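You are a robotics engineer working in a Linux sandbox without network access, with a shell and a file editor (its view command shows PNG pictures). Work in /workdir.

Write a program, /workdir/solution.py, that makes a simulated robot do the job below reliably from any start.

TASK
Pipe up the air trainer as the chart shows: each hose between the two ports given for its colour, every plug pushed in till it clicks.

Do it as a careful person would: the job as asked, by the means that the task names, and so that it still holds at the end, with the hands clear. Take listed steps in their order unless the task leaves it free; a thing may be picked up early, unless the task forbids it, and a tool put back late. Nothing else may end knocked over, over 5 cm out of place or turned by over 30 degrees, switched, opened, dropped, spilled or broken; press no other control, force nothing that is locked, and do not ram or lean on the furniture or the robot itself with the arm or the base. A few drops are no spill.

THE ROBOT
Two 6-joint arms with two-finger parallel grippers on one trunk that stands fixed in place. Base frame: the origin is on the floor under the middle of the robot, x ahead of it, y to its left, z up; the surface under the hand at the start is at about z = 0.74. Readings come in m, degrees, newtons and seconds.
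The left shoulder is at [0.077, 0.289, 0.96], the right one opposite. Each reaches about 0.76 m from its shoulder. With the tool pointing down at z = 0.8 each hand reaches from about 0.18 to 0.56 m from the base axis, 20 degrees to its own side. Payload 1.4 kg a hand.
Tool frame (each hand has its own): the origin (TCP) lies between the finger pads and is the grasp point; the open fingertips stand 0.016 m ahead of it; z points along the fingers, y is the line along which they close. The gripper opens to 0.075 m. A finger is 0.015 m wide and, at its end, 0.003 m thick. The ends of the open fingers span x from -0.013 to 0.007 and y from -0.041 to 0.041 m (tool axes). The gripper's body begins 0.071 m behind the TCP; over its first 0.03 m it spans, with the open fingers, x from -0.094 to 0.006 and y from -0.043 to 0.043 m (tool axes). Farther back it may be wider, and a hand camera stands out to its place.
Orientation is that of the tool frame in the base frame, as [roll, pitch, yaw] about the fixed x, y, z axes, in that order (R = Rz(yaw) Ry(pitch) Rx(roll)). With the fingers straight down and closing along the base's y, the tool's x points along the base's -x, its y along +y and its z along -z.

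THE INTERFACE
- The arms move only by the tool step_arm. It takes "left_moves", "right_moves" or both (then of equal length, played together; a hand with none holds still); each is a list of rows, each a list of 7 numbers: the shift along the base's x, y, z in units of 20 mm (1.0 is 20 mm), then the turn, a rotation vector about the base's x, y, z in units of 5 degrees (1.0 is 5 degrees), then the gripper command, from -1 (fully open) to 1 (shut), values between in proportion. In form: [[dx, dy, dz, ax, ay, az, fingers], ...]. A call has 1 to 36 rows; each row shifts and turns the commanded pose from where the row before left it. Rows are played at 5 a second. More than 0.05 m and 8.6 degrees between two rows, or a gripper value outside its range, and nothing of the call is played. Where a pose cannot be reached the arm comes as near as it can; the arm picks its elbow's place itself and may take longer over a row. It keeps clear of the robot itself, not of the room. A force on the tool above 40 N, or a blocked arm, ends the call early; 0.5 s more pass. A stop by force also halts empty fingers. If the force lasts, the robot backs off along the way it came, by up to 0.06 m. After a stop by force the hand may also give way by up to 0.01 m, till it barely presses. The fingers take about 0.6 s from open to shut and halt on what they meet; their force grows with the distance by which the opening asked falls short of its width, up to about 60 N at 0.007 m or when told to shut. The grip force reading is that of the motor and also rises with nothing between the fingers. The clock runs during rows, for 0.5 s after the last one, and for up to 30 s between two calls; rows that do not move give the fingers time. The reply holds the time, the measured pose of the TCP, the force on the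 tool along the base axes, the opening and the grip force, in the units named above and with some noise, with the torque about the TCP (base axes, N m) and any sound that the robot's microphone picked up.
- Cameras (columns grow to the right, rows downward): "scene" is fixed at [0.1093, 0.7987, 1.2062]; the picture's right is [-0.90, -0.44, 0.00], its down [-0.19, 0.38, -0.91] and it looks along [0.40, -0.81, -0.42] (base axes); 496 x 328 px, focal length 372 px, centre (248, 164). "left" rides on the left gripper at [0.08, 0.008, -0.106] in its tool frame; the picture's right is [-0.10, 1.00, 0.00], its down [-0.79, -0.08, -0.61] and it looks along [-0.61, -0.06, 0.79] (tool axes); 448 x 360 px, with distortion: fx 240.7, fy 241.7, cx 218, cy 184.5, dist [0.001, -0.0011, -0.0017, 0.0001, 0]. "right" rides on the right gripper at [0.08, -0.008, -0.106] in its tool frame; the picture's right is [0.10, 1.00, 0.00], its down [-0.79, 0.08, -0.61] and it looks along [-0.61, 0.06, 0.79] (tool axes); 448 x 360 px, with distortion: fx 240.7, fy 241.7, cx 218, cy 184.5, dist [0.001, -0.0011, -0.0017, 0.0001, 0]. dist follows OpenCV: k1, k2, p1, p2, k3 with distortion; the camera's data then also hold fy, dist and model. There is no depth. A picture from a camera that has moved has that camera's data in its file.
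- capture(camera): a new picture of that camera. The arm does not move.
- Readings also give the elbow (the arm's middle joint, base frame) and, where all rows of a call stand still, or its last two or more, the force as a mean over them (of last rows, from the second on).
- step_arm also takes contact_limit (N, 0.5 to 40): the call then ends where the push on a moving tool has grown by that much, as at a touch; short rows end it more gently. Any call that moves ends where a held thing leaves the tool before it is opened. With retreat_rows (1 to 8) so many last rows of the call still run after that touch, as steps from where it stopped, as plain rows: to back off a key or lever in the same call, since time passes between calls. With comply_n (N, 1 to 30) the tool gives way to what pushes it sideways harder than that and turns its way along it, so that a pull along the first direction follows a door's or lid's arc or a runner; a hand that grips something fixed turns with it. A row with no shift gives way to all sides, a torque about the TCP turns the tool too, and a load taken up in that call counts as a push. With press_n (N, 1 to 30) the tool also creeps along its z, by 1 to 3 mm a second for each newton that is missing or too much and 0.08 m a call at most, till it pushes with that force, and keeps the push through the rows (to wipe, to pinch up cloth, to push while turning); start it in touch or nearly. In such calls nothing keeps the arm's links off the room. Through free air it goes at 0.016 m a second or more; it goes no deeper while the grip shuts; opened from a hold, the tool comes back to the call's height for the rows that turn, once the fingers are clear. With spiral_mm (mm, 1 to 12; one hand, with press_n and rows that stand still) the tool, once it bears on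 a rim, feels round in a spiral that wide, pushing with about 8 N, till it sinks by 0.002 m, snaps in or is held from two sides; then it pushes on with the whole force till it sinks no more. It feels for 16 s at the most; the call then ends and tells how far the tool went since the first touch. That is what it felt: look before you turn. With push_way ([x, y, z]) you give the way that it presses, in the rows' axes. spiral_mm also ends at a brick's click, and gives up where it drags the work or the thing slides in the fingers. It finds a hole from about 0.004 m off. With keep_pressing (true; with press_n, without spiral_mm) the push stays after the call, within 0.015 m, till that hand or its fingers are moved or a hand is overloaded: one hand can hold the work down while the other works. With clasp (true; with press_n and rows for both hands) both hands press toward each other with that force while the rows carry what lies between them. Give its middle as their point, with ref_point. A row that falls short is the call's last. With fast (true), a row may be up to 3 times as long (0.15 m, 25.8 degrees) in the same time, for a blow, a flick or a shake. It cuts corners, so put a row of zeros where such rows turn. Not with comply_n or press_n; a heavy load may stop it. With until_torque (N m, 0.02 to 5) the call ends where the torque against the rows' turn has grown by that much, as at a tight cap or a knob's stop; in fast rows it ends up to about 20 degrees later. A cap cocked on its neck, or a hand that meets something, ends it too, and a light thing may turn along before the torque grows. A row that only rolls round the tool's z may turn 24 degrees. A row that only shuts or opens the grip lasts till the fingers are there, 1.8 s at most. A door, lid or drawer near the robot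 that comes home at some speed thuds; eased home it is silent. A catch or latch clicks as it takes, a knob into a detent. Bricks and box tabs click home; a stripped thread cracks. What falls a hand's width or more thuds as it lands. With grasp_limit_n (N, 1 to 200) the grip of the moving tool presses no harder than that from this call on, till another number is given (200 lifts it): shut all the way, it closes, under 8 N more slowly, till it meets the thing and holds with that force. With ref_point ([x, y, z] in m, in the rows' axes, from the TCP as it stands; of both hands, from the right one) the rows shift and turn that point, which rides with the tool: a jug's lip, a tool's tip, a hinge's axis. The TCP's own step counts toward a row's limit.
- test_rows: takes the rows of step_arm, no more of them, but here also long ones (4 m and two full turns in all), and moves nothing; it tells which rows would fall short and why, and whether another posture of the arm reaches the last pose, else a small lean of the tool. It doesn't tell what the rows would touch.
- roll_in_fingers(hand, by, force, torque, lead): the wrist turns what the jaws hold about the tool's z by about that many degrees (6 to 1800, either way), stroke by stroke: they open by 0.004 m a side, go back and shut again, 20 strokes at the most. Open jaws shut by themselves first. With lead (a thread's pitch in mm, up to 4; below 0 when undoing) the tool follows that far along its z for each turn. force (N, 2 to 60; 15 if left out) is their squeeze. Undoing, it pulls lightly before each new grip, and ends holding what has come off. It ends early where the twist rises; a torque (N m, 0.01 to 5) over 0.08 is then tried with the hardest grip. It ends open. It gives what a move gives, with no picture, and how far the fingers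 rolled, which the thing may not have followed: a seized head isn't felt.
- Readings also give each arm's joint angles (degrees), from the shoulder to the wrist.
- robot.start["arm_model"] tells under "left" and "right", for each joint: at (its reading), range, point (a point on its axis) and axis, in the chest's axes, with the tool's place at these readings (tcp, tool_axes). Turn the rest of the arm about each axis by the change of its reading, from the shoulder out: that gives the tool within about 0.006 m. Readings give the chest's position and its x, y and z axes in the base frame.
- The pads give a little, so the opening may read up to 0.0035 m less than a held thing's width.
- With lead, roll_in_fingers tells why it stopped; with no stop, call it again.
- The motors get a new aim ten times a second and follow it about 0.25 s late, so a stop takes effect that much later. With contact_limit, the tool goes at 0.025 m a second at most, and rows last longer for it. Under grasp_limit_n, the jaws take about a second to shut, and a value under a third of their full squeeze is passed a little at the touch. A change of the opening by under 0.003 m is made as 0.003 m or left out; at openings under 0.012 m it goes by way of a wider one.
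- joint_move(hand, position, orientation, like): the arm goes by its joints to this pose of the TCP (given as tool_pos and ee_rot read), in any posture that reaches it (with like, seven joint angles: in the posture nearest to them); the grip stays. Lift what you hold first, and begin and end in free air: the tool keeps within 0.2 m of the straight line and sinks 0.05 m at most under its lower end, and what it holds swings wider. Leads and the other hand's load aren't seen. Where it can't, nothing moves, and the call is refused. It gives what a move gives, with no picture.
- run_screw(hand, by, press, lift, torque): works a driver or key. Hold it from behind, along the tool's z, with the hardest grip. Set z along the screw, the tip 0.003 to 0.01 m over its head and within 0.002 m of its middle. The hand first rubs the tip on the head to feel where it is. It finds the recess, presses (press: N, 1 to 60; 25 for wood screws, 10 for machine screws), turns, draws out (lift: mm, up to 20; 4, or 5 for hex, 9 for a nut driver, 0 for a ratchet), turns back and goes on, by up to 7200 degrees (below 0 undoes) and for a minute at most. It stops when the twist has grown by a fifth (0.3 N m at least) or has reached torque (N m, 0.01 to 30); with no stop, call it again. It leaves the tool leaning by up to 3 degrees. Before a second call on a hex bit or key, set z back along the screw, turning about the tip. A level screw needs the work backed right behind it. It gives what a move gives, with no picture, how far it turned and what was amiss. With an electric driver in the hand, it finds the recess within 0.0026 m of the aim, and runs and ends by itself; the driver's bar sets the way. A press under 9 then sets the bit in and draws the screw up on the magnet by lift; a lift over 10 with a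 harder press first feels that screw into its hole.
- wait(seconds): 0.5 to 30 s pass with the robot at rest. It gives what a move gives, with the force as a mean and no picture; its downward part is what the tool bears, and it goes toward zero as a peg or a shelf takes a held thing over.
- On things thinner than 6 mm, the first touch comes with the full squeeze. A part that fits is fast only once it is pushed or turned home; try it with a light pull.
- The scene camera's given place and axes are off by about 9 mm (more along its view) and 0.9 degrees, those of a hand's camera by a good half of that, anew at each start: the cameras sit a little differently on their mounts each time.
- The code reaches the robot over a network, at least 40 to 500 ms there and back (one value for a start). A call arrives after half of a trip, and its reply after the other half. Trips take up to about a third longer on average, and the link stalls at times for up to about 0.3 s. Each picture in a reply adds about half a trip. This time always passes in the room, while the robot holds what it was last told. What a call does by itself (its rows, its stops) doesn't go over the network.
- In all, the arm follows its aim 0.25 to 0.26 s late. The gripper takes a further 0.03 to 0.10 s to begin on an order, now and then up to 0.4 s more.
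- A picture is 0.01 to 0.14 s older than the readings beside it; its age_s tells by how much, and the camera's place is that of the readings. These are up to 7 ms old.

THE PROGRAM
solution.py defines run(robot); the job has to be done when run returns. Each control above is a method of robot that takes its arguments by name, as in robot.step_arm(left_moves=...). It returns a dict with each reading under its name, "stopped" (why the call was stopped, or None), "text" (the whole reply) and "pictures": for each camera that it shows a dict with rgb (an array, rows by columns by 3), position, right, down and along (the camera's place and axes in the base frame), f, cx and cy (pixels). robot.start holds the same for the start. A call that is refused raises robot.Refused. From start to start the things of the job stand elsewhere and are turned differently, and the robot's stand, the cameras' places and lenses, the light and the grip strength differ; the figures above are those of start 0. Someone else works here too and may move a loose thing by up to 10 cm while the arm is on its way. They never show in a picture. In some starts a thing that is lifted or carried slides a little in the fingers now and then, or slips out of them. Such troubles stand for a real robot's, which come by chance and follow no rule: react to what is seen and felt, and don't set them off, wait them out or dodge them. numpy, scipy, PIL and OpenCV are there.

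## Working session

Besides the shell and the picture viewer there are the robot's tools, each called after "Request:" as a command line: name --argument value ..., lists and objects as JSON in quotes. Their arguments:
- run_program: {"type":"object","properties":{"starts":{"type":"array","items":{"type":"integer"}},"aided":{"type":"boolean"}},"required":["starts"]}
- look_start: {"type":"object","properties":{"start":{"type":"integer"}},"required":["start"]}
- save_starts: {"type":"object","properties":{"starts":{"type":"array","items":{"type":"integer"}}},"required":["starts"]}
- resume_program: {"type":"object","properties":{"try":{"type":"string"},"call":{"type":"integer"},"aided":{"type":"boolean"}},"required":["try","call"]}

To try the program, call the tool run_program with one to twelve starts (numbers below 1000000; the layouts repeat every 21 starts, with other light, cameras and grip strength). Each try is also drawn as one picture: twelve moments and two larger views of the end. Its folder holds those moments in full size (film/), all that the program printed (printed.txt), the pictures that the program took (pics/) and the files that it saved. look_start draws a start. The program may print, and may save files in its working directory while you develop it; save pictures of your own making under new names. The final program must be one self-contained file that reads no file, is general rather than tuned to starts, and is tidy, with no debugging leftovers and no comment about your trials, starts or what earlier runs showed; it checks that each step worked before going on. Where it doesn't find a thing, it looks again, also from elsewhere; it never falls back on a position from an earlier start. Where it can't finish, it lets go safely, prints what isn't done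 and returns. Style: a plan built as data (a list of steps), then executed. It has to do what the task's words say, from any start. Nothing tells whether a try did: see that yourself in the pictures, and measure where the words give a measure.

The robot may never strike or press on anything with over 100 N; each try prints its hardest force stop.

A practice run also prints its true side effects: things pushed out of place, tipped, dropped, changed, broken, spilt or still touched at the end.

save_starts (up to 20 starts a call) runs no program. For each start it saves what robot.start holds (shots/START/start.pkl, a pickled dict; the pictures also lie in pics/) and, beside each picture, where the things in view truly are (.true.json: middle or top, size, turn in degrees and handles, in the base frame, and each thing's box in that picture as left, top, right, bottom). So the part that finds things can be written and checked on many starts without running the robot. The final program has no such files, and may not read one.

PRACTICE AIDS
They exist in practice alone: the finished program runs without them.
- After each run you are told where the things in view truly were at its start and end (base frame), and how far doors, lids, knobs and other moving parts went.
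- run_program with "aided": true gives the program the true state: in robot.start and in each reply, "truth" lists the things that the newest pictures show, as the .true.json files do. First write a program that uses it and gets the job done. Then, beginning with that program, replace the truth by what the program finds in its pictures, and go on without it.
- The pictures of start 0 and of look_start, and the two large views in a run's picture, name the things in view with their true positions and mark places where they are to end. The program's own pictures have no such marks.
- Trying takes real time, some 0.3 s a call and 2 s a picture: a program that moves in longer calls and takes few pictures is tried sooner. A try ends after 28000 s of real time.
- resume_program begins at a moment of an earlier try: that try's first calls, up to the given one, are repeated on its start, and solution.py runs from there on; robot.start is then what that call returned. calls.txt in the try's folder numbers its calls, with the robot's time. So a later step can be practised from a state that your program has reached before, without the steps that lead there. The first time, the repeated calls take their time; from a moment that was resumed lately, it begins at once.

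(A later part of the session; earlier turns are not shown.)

```bash
cd /workdir && python3 dev/sum.py 026 2>&1 | cut -c1-220 | head -150
```

```text
== 026_start43

 18 pick_up red: L t11a58 R t14a54 |69 pl....T[-1.1,1.6,-2.9]p...T-8.6 |93 prp*p |107 pl...T[-1.4,-1.6,-4.1]p...T-8.9 |127 prp*p
 140 pick_up blue: R t4a58 L t15a54 |196 pl.....T[0.3,-0.4,-4.0]p...T-9.3 |219 prp*pp !234:! play [] stopped in row 15 (right hand): the arm was blocked; p !236:! play ["right hand out of reach, approached as far as the 
 276 pick_up yellow: L t5a54 R t20a54 |337 pl....T[0.6,0.0,-3.8]p.p.p...F-11.8.p.p...F[-8.4,-11.2,-7.0].p.p...T[0.6,0.1,-4.0]p.p.p.p.p.p...T-7.2 |426 prppppppppppp*p !467:! play ["right hand out of reach, approached as f
 500 pick_up green: R t4a54 L t17a58 |549 pl......T[1.6,0.9,-3.4]p...T-9.7 |577 pr*p !586:! play [] stopped in row 14 (right hand): the arm was blocked; p !588:at 42 N p |591 pl..T[-3.9,3.6,-3.8]p.p.p.p.p...T-8.8 |625 pr
== 026_start45
372 565s limit

 18 pick_up red:
   X 20 fetch the red plug does not lie as expected
   
 20 pick_up red: L t6a67 R t16a54 |79 pl...T[0.8,-0.7,-2.9]p...T-6.4 |101 prp*ppp |119 pl...T[-4.5,-4.2,-3.6]p.p...T-10.1 |144 prp*p
 156 pick_up blue: R t2a58 L t18a58 |220 pl...T[0.4,-0.8,-2.8]p...T-8.5 |239 prp*p |253 pl........F[5.5,-4.1,-2.4].p...F[-10.4,6.0,-7.9].p.p........T[7.4,-5.7,-3.9]p.p...T-8.4 |331 pr
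   X 339 press_home the fingers missed the blue plug
    |339 pr
   X 347 press_home the fingers missed the blue plug
    |347 pr
   X 356 press_home the fingers missed the blue plug
    |356 pr
   X 364 press_home the fingers missed the blue plug
    |364 pr
   X 372 press_home the fingers missed the blue plug
    [372 565s real 2019 MB 151]
== 026_start49

 18 pick_up red: L t5a54 R t14a54 |74 pl.....T[0.6,0.0,-3.1]p...T-8.7 |101 prp*p |113 pl..T[-1.2,-1.8,-3.7]p...T-8.4 |134 prp*p
 148 pick_up blue: R t4a54 L t22a54 |206 pl..T[-7.5,-3.7,-10.1]p...F-9.9.p.p...F[-7.2,-12.6,-6.6].p....T[2.3,3.0,-4.0]p...T-8.1 |268 prpp*pp !284:! play [] stopped in row 15 (right hand): the arm was blocked; p !286:! pl
 332 pick_up yellow: L t7a54 R t23a54 |400 pl....T[-5.2,-9.1,-7.4]p...T-9.4 |424 pr
   X 428 press_home the yellow plug is not in main valve OUT
    R t30a54 |453 pl..T[-0.5,-2.4,-3.3]p...T-10.1 |474 prp*p !486:at 40 N  |487 pl..T[0.2,0.3,-2.9]p...T-9.3 |505 prpp*p
 519 pick_up green: R t9a54 L t21a54 |571 pl......T[0.7,-0.1,-3.7]p.p.p...T-10.1 |605 pr*p !616:! play [] stopped in row 15 (right hand): the arm was blocked; p !618:at 41 N p !620:! play ["right hand out of reach, appro
== 026_start113

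 18 pick_up red: L t7a66 R t17a54 |78 pl......T[3.0,-2.4,-3.7]p.p.p...T-8.2 |113 prp*p |127 pl.....T[1.7,1.0,-3.2]p.p...T-8.9 |158 prp*p
 170 pick_up blue: R t3a58 L t19a54 |242 pl......T[1.6,2.3,-3.4]p...T-8.5 |268 prp*ppp |286 pl.....T[1.3,-0.1,-3.5]p...T-8.6 |310 prp*p
 322 pick_up yellow: L t6a54 R t22a54 |384 pl......T[1.1,1.3,-3.6]p...T-8.8 |410 prp*p |424 pl...T[1.2,-0.0,-2.9]p...T-9.1 |447 prp*p
 459 pick_up green: R t20a54 L t22a54 |510 pl...T[0.2,-0.3,-2.8]p...T-8.4 |531 prp*ppp |547 pl......T[1.3,-0.2,-3.6]p...T-8.4 |576 prp*p [589 908s real 3491 MB 157]
== 026_start220
679 968s limit

 18 pick_up red:
   X 20 fetch the red plug does not lie as expected
   
 20 pick_up red: L t5a54 R t19a54 |82 pl...T[-0.7,1.4,-3.7]p...T-8.2 |101 prp*p |115 pl...T[0.3,0.2,-3.0]p.p.p...T-9.6 |145 prpp*p
 160 pick_up blue: R t2a58 L t21a58 |240 pl......T[0.3,0.7,-4.6]p...T-8.9 |265 prp*p |279 pl..T[-3.6,3.4,-2.9]p.p.p...T-9.2 |305 prp*p
 319 pick_up yellow: L t5a66 R t17a54 |383 pl.....F[3.9,4.5,0.1]...F[-12.1,-14.0,-8.9].p.p......T[-4.7,8.2,-9.4]p...F-9.7.p......F[3.1,3.5,0.3].
   X 466 plug_in the yellow plug did not go into main valve OUT
    |466 pl.....F[3.5,4.6,0.9]......F[0.5,-1.4,1.1]...T[-1.9,1.0,-3.7]p...T-9.9 |523 prpppppp !544:at 40 N  !551:! play [] stopped in row 2 (right hand): the arm was blocked;  
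   X 551 press_home an arm was stopped while it was lining up
    |551 pr !559:! play [] stopped in row 3 (right hand): the arm was blocked;  ppppppp*p |586 pl.....T[1.2,-0.7,-2.9]p.p.p...F-23.2.p.p.p.p.
   X 634 plug_in the yellow plug is not in the fingers
   
 634 unplug yellow:.p.p.p.p.p. !665:heard: pop p. !668:at 40 N 
   X 668 hand_over an arm was stopped on its way
   
   X 679 hand_over the hanging yellow plug is not to be seen
    [679 968s real 3998 MB 164]
== 026_start434

 18 pick_up red: L t5a54 R t15a54 |73 pl......T[-0.1,-0.1,-3.1]p...T-8.8 |99 prp*pp !111:at 42 N p |114 pl.....T[2.2,1.4,-4.5]p...T-8.6 |138 prp*p
 151 pick_up blue: R t8a58 L t20a54 |260 pl......T[0.7,0.8,-4.3]p...T-9.0 |289 prpp*p |305 pl.....T[0.3,-0.3,-3.7]p.p.p.p...T-8.5 |340 prp*p
 353 pick_up yellow: L t8a66 R t22a54 |415 pl.....T[0.5,0.3,-3.5]p...T-8.6 |441 prp*p |451 pl...T[-0.1,0.0,-2.9]p.p.p...F-17.0.p.p......T[-2.5,1.8,-4.2]p.p.p...F-17.0.p.p....T[4.5,-2.5,-4.6]p.p.p.p. !549:at 59 N p.p...T-
 574 pick_up green: R t23a54 L t18a54 |628 pl..T[-2.5,-2.5,-3.3]p.p...T-8.0 |650 prp*p |662 pl..T[-1.5,1.2,-3.7]p...T-8.4 |682 pr*p [693 976s real 3954 MB 160]
== 026_start647

 18 pick_up red: L t11a58 R t10a54 |64 pl.....T[-0.2,0.8,-3.3]p...T-8.4 |88 prp*ppp |104 pl....T[1.3,0.8,-3.5]p...T-8.5 |128 prp*p
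 141 pick_up blue: R t10a54 L t22a66 |187 pl..T[-0.8,-2.2,-3.8]p...T-8.5 |204 prpppppppppp*p |242 pl......T[2.2,-1.2,-3.4]p.p...T-8.6 |273 prp*p
 285 pick_up yellow: L t7a54 R t15a54 |355 pl......T[-0.7,-1.4,-3.5]p...T-9.0 |383 prp*p |397 pl....T[0.6,-0.2,-3.6]p...T-9.9 |419 pr*p
 431 pick_up green: R t6a66 L t18a54 |478 pl...T[-1.4,-1.5,-3.2]p.p...T-9.1 |500 pr*p |512 pl....T[-0.8,1.1,-4.0]p...T-9.5 |537 prp*p [552 914s real 3412 MB 157]
== 026_start1075

 18 pick_up red: L t7a66 R t19a54 |69 pl.....T[0.9,-0.2,-3.5]p.p...T-8.1 |96 prp*pp !111:at 41 N p |114 pl....T[1.1,-0.0,-3.2]p.p.p...T-9.8 |143 prp*p
 156 pick_up blue: R t3a62 L t16a54 |232 pl.......T[1.3,1.4,-3.1]p.p...T-8.2 |266 prppppppppppppp*p |315 pl...T[0.1,0.7,-3.7]p.p.p.p...T-7.9 |347 prp*p
 359 pick_up yellow: L t8a54 R t22a54 |412 pl...T[0.6,-0.7,-3.9]p..*.T-13.2 |435 pr |436 pl...T[1.2,-0.2,-3.0]p.p...F-7.5.p.p...F[-10.4,8.8,-9.8].p.p...T[1.2,-0.1,-4.6]p.p. !506:at 44 N p.p...T-10.2 |516 prp*p
 530 pick_up green: R t24a54 L t19a54 |581 pl....T[-1.5,-2.2,-3.9]p.*..T-14.7 |606 pr |607 pl....T[0.7,0.1,-3.2]p.p...T-7.9 |635 prp*p [650 1023s real 3969 MB 161]
== 026_start2101

 18 pick_up red: L t11a62 R t11a54 |71 pl....T[-2.0,3.3,-3.1]p...T-9.3 |93 prp*p |104 pl..T[-2.3,-2.3,-3.7]p.p...T-9.0 |129 prp*p
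 140 pick_up blue: R t4a58 L t15a55 |194 pl.......T[0.7,0.6,-3.5]p.p.p...T-8.1 |231 prpppppp !251:! play ["right hand out of reach, approached as far as the arm 
   X 260 press_home the fingers missed the blue plug
    |260 prpppp*pp !279:! play [] stopped in row 16 (right hand): the arm was blocked; p |282 pl....T[0.7,-0.0,-3.4]p...T-9.0 |307 prp*p
 321 pick_up yellow: L t7a54 R t15a54 |374 pl..........F[1.4,2.1,-0.8]...T[-8.1,-6.5,-8.2]p...F-9.4.p.p...T[1.0,0.8,-3.0]p.p.p...T-7.9 |456 prp*pp !470:! play [] stopped in row 15 (right hand): the arm was blocked; p !47
 504 pick_up green: R t5a54 L t17a54 |559 pl.....T[1.7,1.0,-3.2]p...T-9.5 |583 pr*p !592:! play [] stopped in row 15 (right hand): the arm was blocked; p !594:at 43 N p |597 pl...T[-1.7,2.0,-3.1]p.p.p...T-8.4 |628 prpp*p
== 026_start3157

 18 pick_up red: L t3a54 R t14a54 |67 pl.....T[-0.8,1.0,-3.8]p...T-8.5 |94 prp*p |108 pl...T[-0.9,-1.5,-3.4]p.p...T-8.7 |134 prp*p
 148 pick_up blue: R t3a58 L t22a62 |233 pl......T[0.3,-1.2,-4.0]p...T-9.3 |262 prp*pp !276:! play [] stopped in row 15 (right hand): the arm was blocked; p !278:! play ["right hand out of reach, approached as far as the
 313 pick_up yellow: L t8a54 R t20a54 |362 pl.......T[0.0,-1.1,-3.6]p...T-12.0 |392 pr*p !403:at 40 N  |404 pl....T[0.3,-0.0,-3.5]p.p...T-9.0 |433 prp*p
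 447 pick_up green: R t9a54 L t22a54 |497 pl......T[0.4,-0.3,-3.6]p...T-9.2 |525 prp*p !537:! play [] stopped in row 15 (right hand): the arm was blocked; p !539:at 41 N p !541:! play ["right hand out of reach, approache
== 026_start5259
566 904s limit

 18 pick_up red: L t11a59 R t13a55 |78 pl......T[1.0,-0.8,-3.7]p...T-8.6 |104 prp*ppp |120 pl...T[-2.1,-2.3,-3.1]p.p...T-8.3 |145 prp*p
 158 pick_up blue: R t3a62 L t15a54 |227 pl.....T[0.3,-1.6,-3.0]p...T-8.7 |254 prp*p |268 pl.......T[0.7,-0.1,-4.0]p...T-8.5 |299 pr*p
 311 pick_up yellow: L t7a54 R t16a54 |377 pl.....T[-0.3,-1.3,-3.3]p...T-9.2 |402 pr*p |414 pl....T[0.5,-0.1,-4.1]p...T-9.0 |439 pr*p
 451 pick_up green: R t25
   X 479 hand_over the fingers missed the green plug
    R t23
   X 500 hand_over the fingers missed the green plug
    R t24
   X 520 hand_over the fingers missed the green plug
    R t26
   X 544 hand_over the fingers missed the green plug
    R t24
   X 564 hand_over the fingers missed the green plug
    !566:! play ['left hand out of reach, approached as far as the arm  
   X 566 put_down an arm was stopped on its way
    [566 904s real 3386 MB 158]
== 026_start6313

 18 pick_up red: L t5a54 R t15a54 |83 pl.....T[0.6,-0.7,-3.1]p...T-8.6 |106 prp*p |119 pl...T[0.6,0.1,-3.0]p.p.p...T-9.9 |148 prp*p
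 161 pick_up blue: R t3a58 L t19a54 |232 pl.......T[1.1,1.8,-3.7]p.p.p...T-8.7 |267 prpp*p |283 pl.......T[1.4,-0.9,-3.5]p.p.p...T-10.2 |320 pr*p
 329 pick_up yellow: L t6a54 R t19a54 |384 pl......T[0.7,0.5,-2.8]p.p...T-7.9 |416 prp*p |430 pl....T[-0.6,0.6,-3.2]p...T-9.2 |454 pr*p
 465 pick_up green:
   X 467 fetch the green plug does not lie as expected
   
 467 pick_up green: R t6a66 L t11a54 |534 pl...T[-0.2,-0.6,-3.1]p.p.p...F-9.7.p...F[-10.2,-8.3,-8.4].p........F[8.0,6.1,-2.2].p...T[-6.2,-6.5,-8.2]p.p...F-19.4.p.p.
   X 636 plug_in the green plug did not go into button IN
    |636 pl..F[-9.1,-6.5,-8.0].p.p...F[-8.6,-8.9,-8.2].p.p...T[-4.5,1.2,-7.8]p.p...F-8.2.p.p...T[-7.4,-6.9,-8.2]p.p...F-19.6.p.p.p.
   X 738 plug_in the green plug did not go into button IN
    |738 pl..T[-6.8,-2.5,-8.2]p.p...T-8.2 |762 pr
   X 767 press_home the green plug is not in button IN
   
   X 786 hand_over the hanging plug cannot be reached
   
 790 pick_up green: R t53a54 L t35a54 |873 pl..T[-0.4,-0.7,-2.9]p.p.p...T-9.6 |898 prp*p |912 pl..T[-3.0,2.7,-3.1]p.p...T-8.7 |934 prp*p [948 1280s real 4625 MB 166]
```

```bash
cd /workdir && wc -l src/*.py && cat src/g_job.py
```

```text
   81 src/a_geom.py
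   55 src/b_arm.py
  165 src/c_view.py
   45 src/d_board.py
  154 src/e_plug.py
  221 src/f_rig.py
  651 src/g_job.py
 1372 total

# ---------------------------------------------------------------- the job

# The chart: each hose's two ports in the order of plugging, with the hand that has the easier way to each.
CHART = {"red": {"main valve PILOT": "left", "button OUT": "right"},
         "blue": {"main valve IN": "right", "supply A": "left"},
         "yellow": {"main valve OUT": "right", "cylinder IN": "left"},
         "green": {"button IN": "right", "supply B": "left"}}
GRASP_GAP = 0.030
REGRASP_GAP = 0.026
HOVER = 0.045  # of the fingertips over a lying plug, for a last look
TRAVEL = 0.22  # height over the table for moves across it
TRIES = 5

Grasp = namedtuple("Grasp", "merit hand plug lean turn")


def hose_length(colour):
    """Between its plugs: the ports' distance and the two bends."""
    return norm(np.subtract(*(PORTS[port] for port in CHART[colour]))) + 0.15


def ready(hand):
    """Whether the hand holds a plug in a way that lets it plug it in."""
    return hand.held is not None and 45 < angle_of(hand.held) < 68


def tilted(R, az, angle):
    """The axes R with their upper side tipped toward the azimuth."""
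    return rotv(heading(az + 90) * np.radians(angle)) @ R


class Job:
    def __init__(self, robot):
        self.rig = Rig(robot)
        self.hands = self.rig.hands
        self.plugged = {}  # the ports that have a plug in them, and whether it has clicked
        self.loose = {colour: [] for colour in CHART}
        self.setbacks = 0

    @property
    def table(self):
        return self.rig.estimate[2]

    def port(self, name):
        return self.rig.board()(PORTS[name])

    def other(self, hand):
        return self.hands[hand is self.hands[0]]

    def hand_for(self, colour, port):
        return self.hands[CHART[colour][port] == "right"]

    def open_ports(self, colour):
        return [port for port in CHART[colour] if port not in self.plugged]

    # ------------------------------------------------------------ room to move

    def clearance(self, pose, gap, apart=None):
        """Least distance from a hand at this pose to the trainer and the plugs, but for one plug or port apart."""
        points, radii = hand_points(gap)
        points = pose(points)
        boxes = np.array(TRAINER.bounds + [PORTS[port] + [[-0.008, -0.008, 0], [0.008, 0.008, 0.07]]
                                           for port in self.plugged if port != apart])
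        local = self.rig.board().inv()(points)[:, None]
        distance = norm(np.maximum(np.maximum(boxes[:, 0] - local, local - boxes[:, 1]), 0)).min(1)
        for plug in sum(self.loose.values(), []):
            if plug is not apart:
                beads = plug(np.outer(np.linspace(0.005, 0.04, 6), UP))
                distance = np.minimum(distance, norm(points[:, None] - beads).min(1) - PLUG_RADIUS)
        return (distance - radii).min()

    def travel(self, hand, pose, gap):
        """Takes an empty hand to a true pose; the other hand makes way first."""
        other = self.other(hand)
        if other.held is None and norm(other.read.p - pose.p) < 0.6:
            self.park(other)
        self.cross(hand, pose, gap)

    def cross(self, hand, pose, gap):
        """Up, across and down; the fingers move only once they are clear."""
        rig, now = self.rig, self.rig.true(hand)
        way = [rig.raised(hand, end, self.table + TRAVEL) for end in (now, pose)] + [pose]
        if now.p[2] < self.table + 0.15:
            lift = now + UP * 0.03
            rig.go({hand: [lift] * bool(rig.joints(hand, lift)[1] > 0) + [way.pop(0)]})
        hand.asked = gap
        rig.go({hand: way})

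    def rise(self, hands):
        """Takes hands that are down among the plugs straight up."""
        now = {hand: self.rig.true(hand) for hand in hands}
        ways = {hand: [self.rig.raised(hand, pose, self.table + 0.17)] for hand, pose in now.items()
                if pose.p[2] < self.table + 0.16 and self.rig.board().inv()(pose.p)[0] > -0.1}
        if ways:
            self.rig.go(ways, 0.6)

    def park(self, hand):
        spot = np.r_[hand.arm.base[:2] + [0.24, 0.06 * hand.outward], self.table + 0.26]
        if norm(self.rig.true(hand).p - spot) > 0.04:
            self.cross(hand, Pose(spot, tool(hand.radial(spot), 20)), 0.02)

    # ------------------------------------------------------------ looking

    def look(self, hand):
        """A picture, which also renews what is known of the loose plugs in it."""
        view = self.rig.look(hand)
        for colour, known in self.loose.items():
            found = [plug for plug in lying_plugs(view, colour, self.table + PLUG_RADIUS) if self.on_table(view, plug)]
            self.loose[colour] = found + [
                plug for plug in known if all(norm(plug.p - new.p) > 0.02 for new in found)
                and not view.shows(view.pixels(view.camera.inv()(plug([[0, 0, 0], [0, 0, 0.06]]))), 15).all()]
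        return view

    def on_table(self, view, plug):
        """Tells a plug on the table from the trainer's coloured parts, the plugs in it and the chart."""
        board = self.rig.board().inv()
        eye, middle = board(view.camera.p), board(plug(MIDDLE))
        way = unit(middle - eye)
        sleeves = np.array([PORTS[port] + UP * z - eye for port in self.plugged for z in (0.01, 0.025, 0.04)] + [UP])
        return (middle[0] < 0.11 and TRAINER.first_hit(eye, way[None])[0] < 0
                and norm(np.cross(sleeves, way)).min() > 0.012)

    def viewpoint(self, hand, spot):
        """A pose from which the hand's camera has this spot of the table in the clear part of its picture."""
        az = hand.radial(spot)
        poses = [Pose(np.r_[spot[:2], self.table + 0.2] - heading(az) * back, tool(az, lean))
                 for back, lean in ((0, 0), (0.02, 5), (0.04, 12), (0.07, 20), (0.11, 28), (0.15, 35))]
        return next((pose for pose in poses if self.rig.joints(hand, pose)[1] > 4), None)

    def search(self, colour):
        """Looks over the table till a plug of that colour is found that a hand can take."""
        board = self.rig.board()
        spots = [board([x, y * side, 0])
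                 for x, y in ((-0.12, 0.36), (0.02, 0.33), (-0.06, 0.5), (-0.22, 0.4), (-0.2, 0.15)) for side in (1, -1)]
        for spot in spots:
            if self.grasps(colour):
                return
            hand = min(self.hands, key=lambda hand: norm(spot - hand.arm.base))
            pose = self.viewpoint(hand, spot)
            if pose:
                self.travel(hand, pose, 0.004)
                self.look(hand)
        if not self.grasps(colour):
            raise Trouble(f"no {colour} plug is to be seen that a hand can take")

    def find_trainer(self):
        rig = self.rig
        for shift in (0.05, -0.05, 0.15, -0.15):
            hand = self.hands[shift < 0]
            spot = np.array([0.46, shift, self.table + 0.22])
            self.travel(hand, Pose(spot, tool(hand.radial(spot) / 2, 22)), 0.004)
            view = rig.capture(hand)
            blobs, _, stats, centres = cv2.connectedComponentsWithStats(np.uint8(tint(view.rgb, "teal") > 0.45))
            guesses = []
            for index in np.argsort(-stats[1:, 4])[:3] + 1:
                ray = view.camera.R @ view.rays(centres[index])
                button = view.camera.p + ray * (self.table + BUTTON[2] - view.camera.p[2]) / ray[2]
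                turns = rotv(np.outer(np.radians([0, -12, 12, -24, 24]), UP))
                guesses += [view.camera.inv() * Pose(button - R @ BUTTON, R) for R in turns if 0.25 < button[0] < 0.7]
            fit = fit_trainer(view, guesses, 12)
            if fit and fit.share > 0.75 and fit.count > 400:
                seen = view.camera * fit.pose
                rig.estimate[[0, 1, 3]] = *seen.p[:2], np.radians(azimuth(seen.R[:, 0]))
                rig.sight(hand, view, fit)
                if view.trainer:
                    return
        raise Trouble("the trainer is not to be seen")

    def calibrate(self, side):
        """Finds the open fingertips in the hand's own picture, over the bare table before the trainer."""
        rig, hand = self.rig, self.hands[side == "right"]
        for y in (0.16, 0.1, 0.22, 0.28):
            spot = np.array([0.3, y * hand.outward, self.table + 0.12])
            self.travel(hand, Pose(spot, tool(hand.radial(spot), -15)), WIDE)
            view = self.look(hand)
            tips = TIP + np.outer([-1, 1], [0, hand.gap / 2 + 0.0015, 0])
            seen = [fingertip(view, near) for near in view.pixels(rig.mount(hand).inv()(tips))]
            if all(tip is not None for tip in seen) and rig.learn(
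                    lambda x: (view.pixels(rig.mount(hand, x).inv()(tips)) - seen).ravel(), np.eye(4) * 0.4 ** 2):
                break
        else:
            raise Trouble(f"the {side} fingertips are not to be seen")
        for x, y, lean in ((-0.06, 0.13, 15), (-0.06, 0.33, 12)):
            spot = rig.board()([x, y * hand.outward, 0.2])
            self.travel(hand, Pose(spot, tool(hand.radial(spot), lean)), 0.004)
            self.look(hand)

    # ------------------------------------------------------------ taking a hose from the table

    def grasp_pose(self, plug, lean, turn):
        """The fingertips on the table astride the sleeve; turn is 0 or 180, for a hand turned end for end."""
        az = azimuth(plug.R[:, 2])
        R = tool(az + turn, lean)
        tcp = plug(MIDDLE) - R @ FINGER_END.mean(0)
        return Pose(np.r_[tcp[:2], self.table - (FINGER_END @ R[2]).min()], R)

    def rate(self, hand, plug, lean, turn):
        """A grasp with its merit, which is above zero where the hand reaches it and has room."""
        pose = self.grasp_pose(plug, lean, turn)
        room = min(self.rig.joints(hand, pose + UP * z)[1] for z in (0, HOVER))
        merit = min(room - 2, 12) / 12
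        if merit > 0:
            merit = min(merit, (self.clearance(pose, GRASP_GAP, plug) - 0.001) / 0.012)
        return Grasp(merit, hand, plug, lean, turn)

    def grasps(self, colour):
        """The ways to take a lying plug of that colour, best first."""
        grasps = [self.rate(hand, plug, lean, turn) for plug in self.loose[colour] for hand in self.hands
                  for lean in (-20, -10, 0, 10, 20, 30) for turn in (0, 180)]
        return sorted((g for g in grasps if g.merit > 0), key=lambda g: g.lean / 100 + g.turn / 200 - g.merit)

    def fetch(self, colour):
        """Gets hold of the hose: from the table, or out of its first port if the other plug was lost."""
        if not self.open_ports(colour) or any(hand.held for hand in self.hands):
            return
        plugged = [port for port in CHART[colour] if port in self.plugged]
        if plugged:
            self.unplug(colour, plugged[0])
        else:
            self.pick_up(colour)

    def pick_up(self, colour):
        self.search(colour)
        rig, (_, hand, known, lean, turn) = self.rig, self.grasps(colour)[0]
        self.travel(hand, self.grasp_pose(known, lean, turn) + UP * HOVER, GRASP_GAP)
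        self.look(hand)
        plug = min(self.loose[colour], key=lambda new: norm(new.p - known.p), default=None)
        if plug is None or norm(plug.p - known.p) > 0.025 or self.rate(hand, plug, lean, turn).merit < -0.15:
            raise Trouble(f"the {colour} plug does not lie as expected")
        pose = self.grasp_pose(plug, lean, turn)
        rig.adjust(hand, pose + UP * 0.018, 0.0015)
        self.touch_down(hand, pose)
        self.loose[colour] = []
        self.close_on(hand, plug, colour)
        now = rig.true(hand)
        spot = np.r_[now.p[:2], self.hang_spot()[2]]
        spot += (hand.arm.base - spot) * [1, 1, 0] * max(0, 1 - 0.4 / norm((spot - hand.arm.base)[:2]))
        high = self.holding_pose(hand, colour, spot, hand.radial(spot))
        rig.go({hand: [rig.raised(hand, now, now.p[2] + 0.04), high]}, 0.4)

    def touch_down(self, hand, pose):
        """Lowers the hand till the fingertips rest on the table, which they should at about this pose."""
        above = np.inf
        for _ in range(7):
            before, above = above, self.rig.true(hand).p[2] - pose.p[2]
            if above < 0.002 or before - 0.0003 < above < 0.008:
                return
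            drops = np.linspace(0, above + 0.006, int(above / 0.004) + 3)[1:]
            self.rig.play({hand: [hand.aim + UP * -drop for drop in drops]}, contact_limit=9)
        raise Trouble("the fingers met something above the table")

    def close_on(self, hand, plug, colour):
        held, opening = squeezed(self.rig.true(hand).inv() * plug), hand.asked
        self.rig.grip(hand, 0)
        if not 0.011 < hand.gap < 0.017:
            self.rig.grip(hand, opening)
            raise Trouble(f"the fingers missed the {colour} plug")
        hand.held = held

    def check_hold(self, hand, view, colour):
        """Puts the held plug's pose right along its axis by the picture."""
        shift = hand.held and sleeve_start(view, self.rig.mount(hand).inv() * hand.held, colour)
        if shift is None:
            self.rig.grip(hand, WIDE)
            raise Trouble(f"the {colour} plug is not in the fingers")
        hand.held += hand.held.R[:, 2] * shift

    # ------------------------------------------------------------ taking a hanging plug

    def hang_spot(self):
        """Where a plug is made to hang: before the trainer, between the hands."""
        return np.array([self.rig.estimate[0] - 0.16, 0, self.table + 0.145])

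    def holding_pose(self, hand, colour, spot=None, az=None):
        """The pose from which the hose's other plug hangs at the spot; the heading differs after each setback.

        A plug held ready stays upright. With any other the hand is rolled, so that the hose leaves it
        sideways and takes no kink.
        """
        spot = (self.hang_spot() if spot is None else spot) + UP * hose_length(colour)
        az = -(65, 80, 50)[self.setbacks % 3] * hand.outward if az is None else az
        if ready(hand):
            return Pose(spot - UP * 0.038 - heading(az) * 0.04, tool(az, 70))
        R = tool(az, 85) @ rotv(UP * np.radians(100 * hand.outward))
        end = spot + UP * 0.006 - heading(azimuth(R @ hand.held.R[:, 2])) * 0.028
        return Pose(end - R @ hand.held(UP * PLUG_LENGTH), R)

    def abreast(self):
        """Both hands side by side, each with its plug."""
        spots = [self.hang_spot() + [0, 0.07 * hand.outward, 0.12] for hand in self.hands]
        return {hand: [Pose(spot, tool(-52 * hand.outward, 60))] for hand, spot in zip(self.hands, spots)}

    def hand_over(self, colour):
        """Gives each hand a plug, held ready for plugging in: each in turn takes the one that hangs from the other."""
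        for _ in range(3):
            if len(self.open_ports(colour)) < 2 or all(map(ready, self.hands)):
                return
< truncated lines 307-359 >
...az * hand.outward))
            for angle in (54, 58, 62, 66):
                pose = frame * in_fingers(angle, 0.008, 0.036).inv()
                room = min(rig.joints(hand, pose + frame.R[:, 0] * back)[1] for back in (0, -0.05))
                inward = -azimuth(pose.R[:, 2]) * hand.outward
                if room > 4 and inward > 15 and hands_apart(pose, rig.true(self.other(hand))) > 0.025:
                    palm = dot(hose - pose([-0.094, 0, -0.071]), frame.R[:, 0])
                    aside = abs(dot(hose - pose.p, pose.R[:, 1]))
                    options.append((max(0, 0.018 - palm) / 0.003 + max(0, aside - 0.015) / 0.02 + (angle - 54) / 8
                                    + abs(az - 55) / 50 + max(0, 12 - room) / 6, frame, pose))
        if not options:
            raise Trouble("the hanging plug cannot be reached")
        return min(options, key=lambda option: option[0])[1:]

    def take_hanging(self, hand, colour):
        rig, views = self.rig, []
        for az in (80, 20):
            self.circle(hand, -az * hand.outward)
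            views.append(self.at_rest(hand, rig.look(hand), colour))
        plug = next(iter(plugs_near(views, colour, self.hang_spot(), (0.07, 0.07, 0.06))), None)
        if plug is None or plug.R[2, 2] < 0.6:
            raise Trouble(f"the hanging {colour} plug is not to be seen")
        plug, pose = self.side_grasp(hand, plug, hose_at(views, colour, plug([0, 0, 0.07]) + UP * 0.075))
        self.circle(hand, azimuth(plug.R[:, 0]))
        rig.go({hand: [pose + plug.R[:, 0] * -0.045]}, 0.7)
        seen = plug_again(self.at_rest(hand, rig.look(hand), colour), colour, plug)
        if seen is None:
            raise Trouble(f"the hanging {colour} plug has moved")
        rig.adjust(hand, pose + (seen(MIDDLE) - plug(MIDDLE)), 0.002)
        self.close_on(hand, seen, colour)
        self.check_hold(hand, rig.capture(hand), colour)

    # ------------------------------------------------------------ plugging in

    def approach(self, hand, port):
        """The azimuth from which the hand, with its plug, has most room at this port."""
        options = []
        for az in np.arange(-80.0, 81, 4):
            pose = upright(hand.held, self.port(port) - UP * 0.01, az)
            if min(self.rig.joints(hand, pose + UP * z)[1] for z in (0, 0.1)) > 8 and az * hand.outward < -15:
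                free = min(self.clearance(pose + UP * z, GRASP_GAP) for z in (0, 0.03))
                options.append((min(free, 0.014) / 0.014 - abs(az + 40 * hand.outward) / 150, az))
        if not options:
            raise Trouble(f"the {hand.side} hand cannot reach {port}")
        return max(options)[1]

    def standby(self, hand, busy, colour):
        """Where a hand waits with its plug while the other one works at this pose."""
        options = []
        for way in range(100, 181, 10):
            for az in (25, 40, 55):
                tip = busy.p + heading(way * hand.outward) * min(0.2, hose_length(colour) - 0.11) + UP * 0.03
                pose = upright(hand.held, tip, -az * hand.outward)
                if self.rig.joints(hand, pose)[1] > 6:
                    options.append((min(self.clearance(pose + UP * -0.03, 0.02), 0.05)
                                    + min(hands_apart(pose, busy), 0.07), pose))
        if not options:
            raise Trouble(f"the {hand.side} hand cannot follow")
        return max(options, key=lambda option: option[0])[1]

    def plug_in(self, colour, port):
        """Stands the held plug in its port and lets go of it."""
        if port in self.plugged:
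            return
        rig, hand = self.rig, self.hand_for(colour, port)
        other = self.other(hand)
        if not ready(hand):
            raise Trouble(f"the {colour} plug is not held ready")
        az = self.approach(hand, port)
        hover = upright(hand.held, self.port(port) + UP * 0.028 - heading(az) * 0.004, az)
        self.rise(self.hands)
        if other.held:
            ways = self.abreast()
            standby = self.standby(other, hover + UP * -0.02, colour)
            ways[hand] += [hover + UP * 0.11, hover]
            ways[other] += [standby + UP * 0.08, standby]
        else:
            self.park(other)
            ways = {hand: [hover + UP * 0.05, hover]}
        rig.go(ways, 0.6)
        for short in (0.0045, 0.01, -0.001, 0.007):
            for height in (0.008, 0.003):
                self.line_up(hand, colour, self.port(port) + UP * height - heading(az) * short, az)
            rig.sounds.discard("snap")
            if self.feel_in(hand, port, az) and self.sink(hand, port, az):
                self.plugged[port] = "snap" in rig.sounds
                rig.grip(hand, REGRASP_GAP)
                return
            self.pull_out(hand, port)
            tip = rig.true(hand)(hand.held.p)
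            rig.go({hand: [upright(hand.held, np.r_[tip[:2], self.port(port)[2] + 0.02], az)]}, 0.4)
        raise Trouble(f"the {colour} plug did not go into {port}")

    def line_up(self, hand, colour, tip, az):
        """Brings the held plug upright, with its tip to this point."""
        self.check_hold(hand, self.rig.look(hand), colour)
        self.rig.adjust(hand, upright(hand.held, tip, az))

    def tip_offset(self, hand, port):
        """From the port to the held plug's tip, by a new picture."""
        rig, view = self.rig, self.rig.look(hand)
        if view.trainer is None:
            return rig.true(hand)(hand.held.p) - self.port(port)
        return rig.board().R @ (view.trainer.inv()(rig.mount(hand).inv()(hand.held.p)) - PORTS[port])

    def feel_in(self, hand, port, az):
        """Rests the tip on the collar and weaves it forward, while in line, till it drops; tells whether it did."""
        rig, forward, sideways = self.rig, tool(az, 70)[:, 2], heading(az + 90)
        tip = first = self.tip_offset(hand, port)
        aim = hand.aim + UP * -(tip[2] + 0.001)
        for _ in range(9):
            aside = dot(tip, sideways)
            advance = forward * 0.002 * (abs(aside) < 0.002)
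            aim += sideways * -1.1 * aside
            weave = [aim + sideways * w + advance * k / 10
                     for k, w in enumerate(np.array([0, 2.5, 5, 0, -5, 0, 4, 0, -3, 0]) / 1000)]
            aim += advance
            rig.play({hand: [rig.loaded(hand, each, 1) for each in weave]
                     + [rig.loaded(hand, aim, force) for force in (2.5, 4, 4, 2.5, 1)]})
            tip = self.tip_offset(hand, port)
            if tip[2] < -0.0028:
                return norm(tip[:2]) < 0.011
            if dot(tip - first, heading(az)) > 0.009:
                break
        return False

    def push(self, hand, R, force):
        """Pushes the held plug down (below zero: pulls it) with the tool turned to R, then eases off."""
        rig = self.rig
        aim = rig.loaded(hand, Pose(hand.read(hand.held.p) - R @ hand.held.p - UP * 0.002 * np.sign(force), R), force)
        aims = rig.rows({hand: [hand.arm.inverse(aim)[0]]}, 0.3)[hand]
        rig.play({hand: aims + [aim + R[:, 1] * w for w in (0.004, -0.004, 0)]})
        rig.play(rig.rows({hand: [hand.arm.inverse(Pose(hand.read.p, R))[0]]}, 0.6))

    def sink(self, hand, port, az):
        """Pushes the plug, tilted this way and that, till it is deep enough to stand; tells whether the port has it."""
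        rig, level = self.rig, hand.aim.R
        for tilt, force in ((0, 10), (4, 10), (-4, 10), (8, 12), (-8, 12), (0, 16)):
            lowest = Pose(self.port(port) - UP * 0.01, tilted(rotv(UP * np.radians(az)), az, tilt)) * hand.held.inv()
            if tilt < 0 and self.clearance(lowest, GRASP_GAP) < 0:
                continue
            self.push(hand, tilted(level, az, tilt), force)
            if "snap" in rig.sounds:
                return True
            if self.tip_offset(hand, port)[2] < -0.008:
                break
        aim, tips = hand.aim, []
        for shift in (0.01, -0.01):
            rig.play({hand: [aim + heading(az + 90) * shift] * 2})
            tips.append(self.tip_offset(hand, port))
        rig.play({hand: [aim]})
        return norm(tips[0] - tips[1]) < 0.0045 and tips[1][2] < -0.005

    def pull_out(self, hand, port):
        level = hand.aim.R
        for force in (3, 6, 9, 12, 15, 18, 21, 24, 27, 30, 33):
            if self.tip_offset(hand, port)[2] > -0.002:
                return
            self.push(hand, level, -force)
        raise Trouble(f"the plug does not come out of {port}")

    # ------------------------------------------------------------ plugs that stand in their ports

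    def steep_grasp(self, hand, port, wanted):
        """The steepest hold of a plug in this port that the hand reaches, and its azimuth, near the wanted one."""
        options = []
        for az in wanted + np.arange(-40, 41, 8):
            for angle in range(22, 59, 4):
                held = in_fingers(angle, 0.004, 0.039)
                pose = upright(held, self.port(port) - UP * 0.01, az)
                if self.rig.joints(hand, pose)[1] > 10 and self.clearance(pose, REGRASP_GAP, port) > 0.004:
                    options.append((angle + abs(az - wanted) / 4, held, az))
                    break
        if not options:
            raise Trouble(f"the {hand.side} hand cannot reach {port}")
        return min(options, key=lambda option: option[0])[1:]

    def straddle(self, hand, colour, port):
        """Sets steep, open fingers astride the plug in a port, for they can push harder; gives the plug's pose."""
        rig, now = self.rig, self.rig.true(hand)
        near = norm(now.p - self.port(port)) < 0.05
        held, az = self.steep_grasp(hand, port, azimuth(now.R[:, 2]) if near else -40 * hand.outward)
        pose = upright(held, self.port(port) - UP * 0.01, az)
        if not near:
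            self.travel(hand, pose + (UP * 0.05 - heading(az) * 0.03), REGRASP_GAP)
            rig.look(hand)
            rig.adjust(hand, pose + (UP * 0.01 - heading(az) * 0.025), 0.002)
        rig.adjust(hand, pose, 0.002)
        view = rig.look(hand)
        plug = Pose(self.port(port) - UP * 0.01, np.eye(3))
        shift = sleeve_start(view, view.camera.inv() * plug, colour)
        if shift is None:
            del self.plugged[port]
            self.withdraw(hand)
            raise Trouble(f"the {colour} plug is not in {port}")
        plug += UP * shift
        rig.adjust(hand, upright(held, plug.p, az), 0.0015)
        return plug

    def withdraw(self, hand):
        """Takes the open hand off a standing plug."""
        now = self.rig.true(hand)
        back = now + heading(azimuth(now.R[:, 2])) * -0.04
        self.rig.go({hand: [now + now.R[:, 2] * -0.03, self.rig.raised(hand, back, now.p[2] + 0.11)]}, 0.7)

    def press_home(self, colour, port):
        """Pushes the standing plug till it clicks; it jams unless it is pushed straight, so small tilts are tried."""
        rig, hand = self.rig, self.hand_for(colour, port)
        for force in (24, 30, 34):
            if self.plugged[port]:
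                break
            self.close_on(hand, self.straddle(hand, colour, port), colour)
            level, az = hand.aim.R, azimuth(hand.aim.R[:, 2])
            rig.sounds.discard("snap")
            for way, tilt, less in ((0, 0, 8), (0, 0, 0), (0, 3, 0), (90, 3, 0), (-90, 3, 0), (180, 3, 0)):
                self.push(hand, tilted(level, az + way, tilt), force - less)
                if "snap" in rig.sounds:
                    self.plugged[port] = True
                    break
            rig.grip(hand, REGRASP_GAP)
        if norm(rig.true(hand).p - self.port(port)) < 0.05:
            self.withdraw(hand)
        if not self.plugged[port]:
            raise Trouble(f"the {colour} plug did not click in {port}")

    def unplug(self, colour, port):
        hand = self.hand_for(colour, port)
        self.close_on(hand, self.straddle(hand, colour, port), colour)
        self.pull_out(hand, port)
        del self.plugged[port]
        self.rig.sounds.discard("pop")

    def inspect(self):
        """After a pop, looks at every plug to see which one has come loose."""
        if "pop" not in self.rig.sounds:
            return
        for colour, ports in CHART.items():
            for port in (port for port in ports if self.plugged.get(port)):
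                hand = self.hand_for(colour, port)
                plug = self.straddle(hand, colour, port)
                self.plugged[port] = plug.p[2] < self.port(port)[2] - STEM + 0.0015
                self.withdraw(hand)
        self.rig.sounds.discard("pop")

    # ------------------------------------------------------------ letting go

    def open_empty_hands(self):
        """Fingers that have lost their plug must not pinch the hose."""
        for hand in self.hands:
            if hand.held is None and hand.asked == 0:
                self.rig.grip(hand, GRASP_GAP)

    def put_down(self):
        """Lays what the hands still hold on the table before the trainer."""
        self.rise([hand for hand in self.hands if hand.held])
        spots = {hand: np.r_[self.hang_spot()[0], self.rig.true(hand).p[1], self.table + 0.05]
                 for hand in self.hands if hand.held}
        for hand, spot in spots.items():
            spot[1] = max(spot[1] * hand.outward, 0.07 if len(spots) > 1 else -0.1) * hand.outward
        if spots:
            self.rig.go({hand: [Pose(spot + UP * z, tool(hand.radial(spot), 20)) for z in (0.12, 0)]
                         for hand, spot in spots.items()}, 0.4)
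        for hand in spots:
            self.rig.grip(hand, WIDE)
            self.park(hand)

    def clear_hands(self):
        for hand in self.hands:
            self.park(hand)

    def carry_out(self, stage):
        """Goes through the steps, beginning again after trouble; tells whether it got through."""
        for _ in range(TRIES):
            try:
                self.open_empty_hands()
                for name, *arguments in stage:
                    getattr(self, name)(*arguments)
                return True
            except (Trouble, self.rig.robot.Refused) as trouble:
                print(trouble)
                self.setbacks += 1
        return False


# Stages of steps. A step that is done already passes at once, so the second round only mends what is amiss.
HOSES = [stage for colour, ports in CHART.items() for stage in (
    [("fetch", colour), ("hand_over", colour),
     *((step, colour, port) for port in ports for step in ("plug_in", "press_home"))],
    [("put_down",)])]
PLAN = [[("calibrate", "left")], [("calibrate", "right")], *HOSES, [("inspect",)], *HOSES, [("clear_hands",)]]


def run(robot):
    job = Job(robot)
    if job.carry_out([("find_trainer",)]):
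        for stage in PLAN:
            job.carry_out(stage)
    for colour, ports in CHART.items():
        for port in ports:
            if not job.plugged.get(port):
                print(f"not done: the {colour} hose is not clicked into {port}")
```

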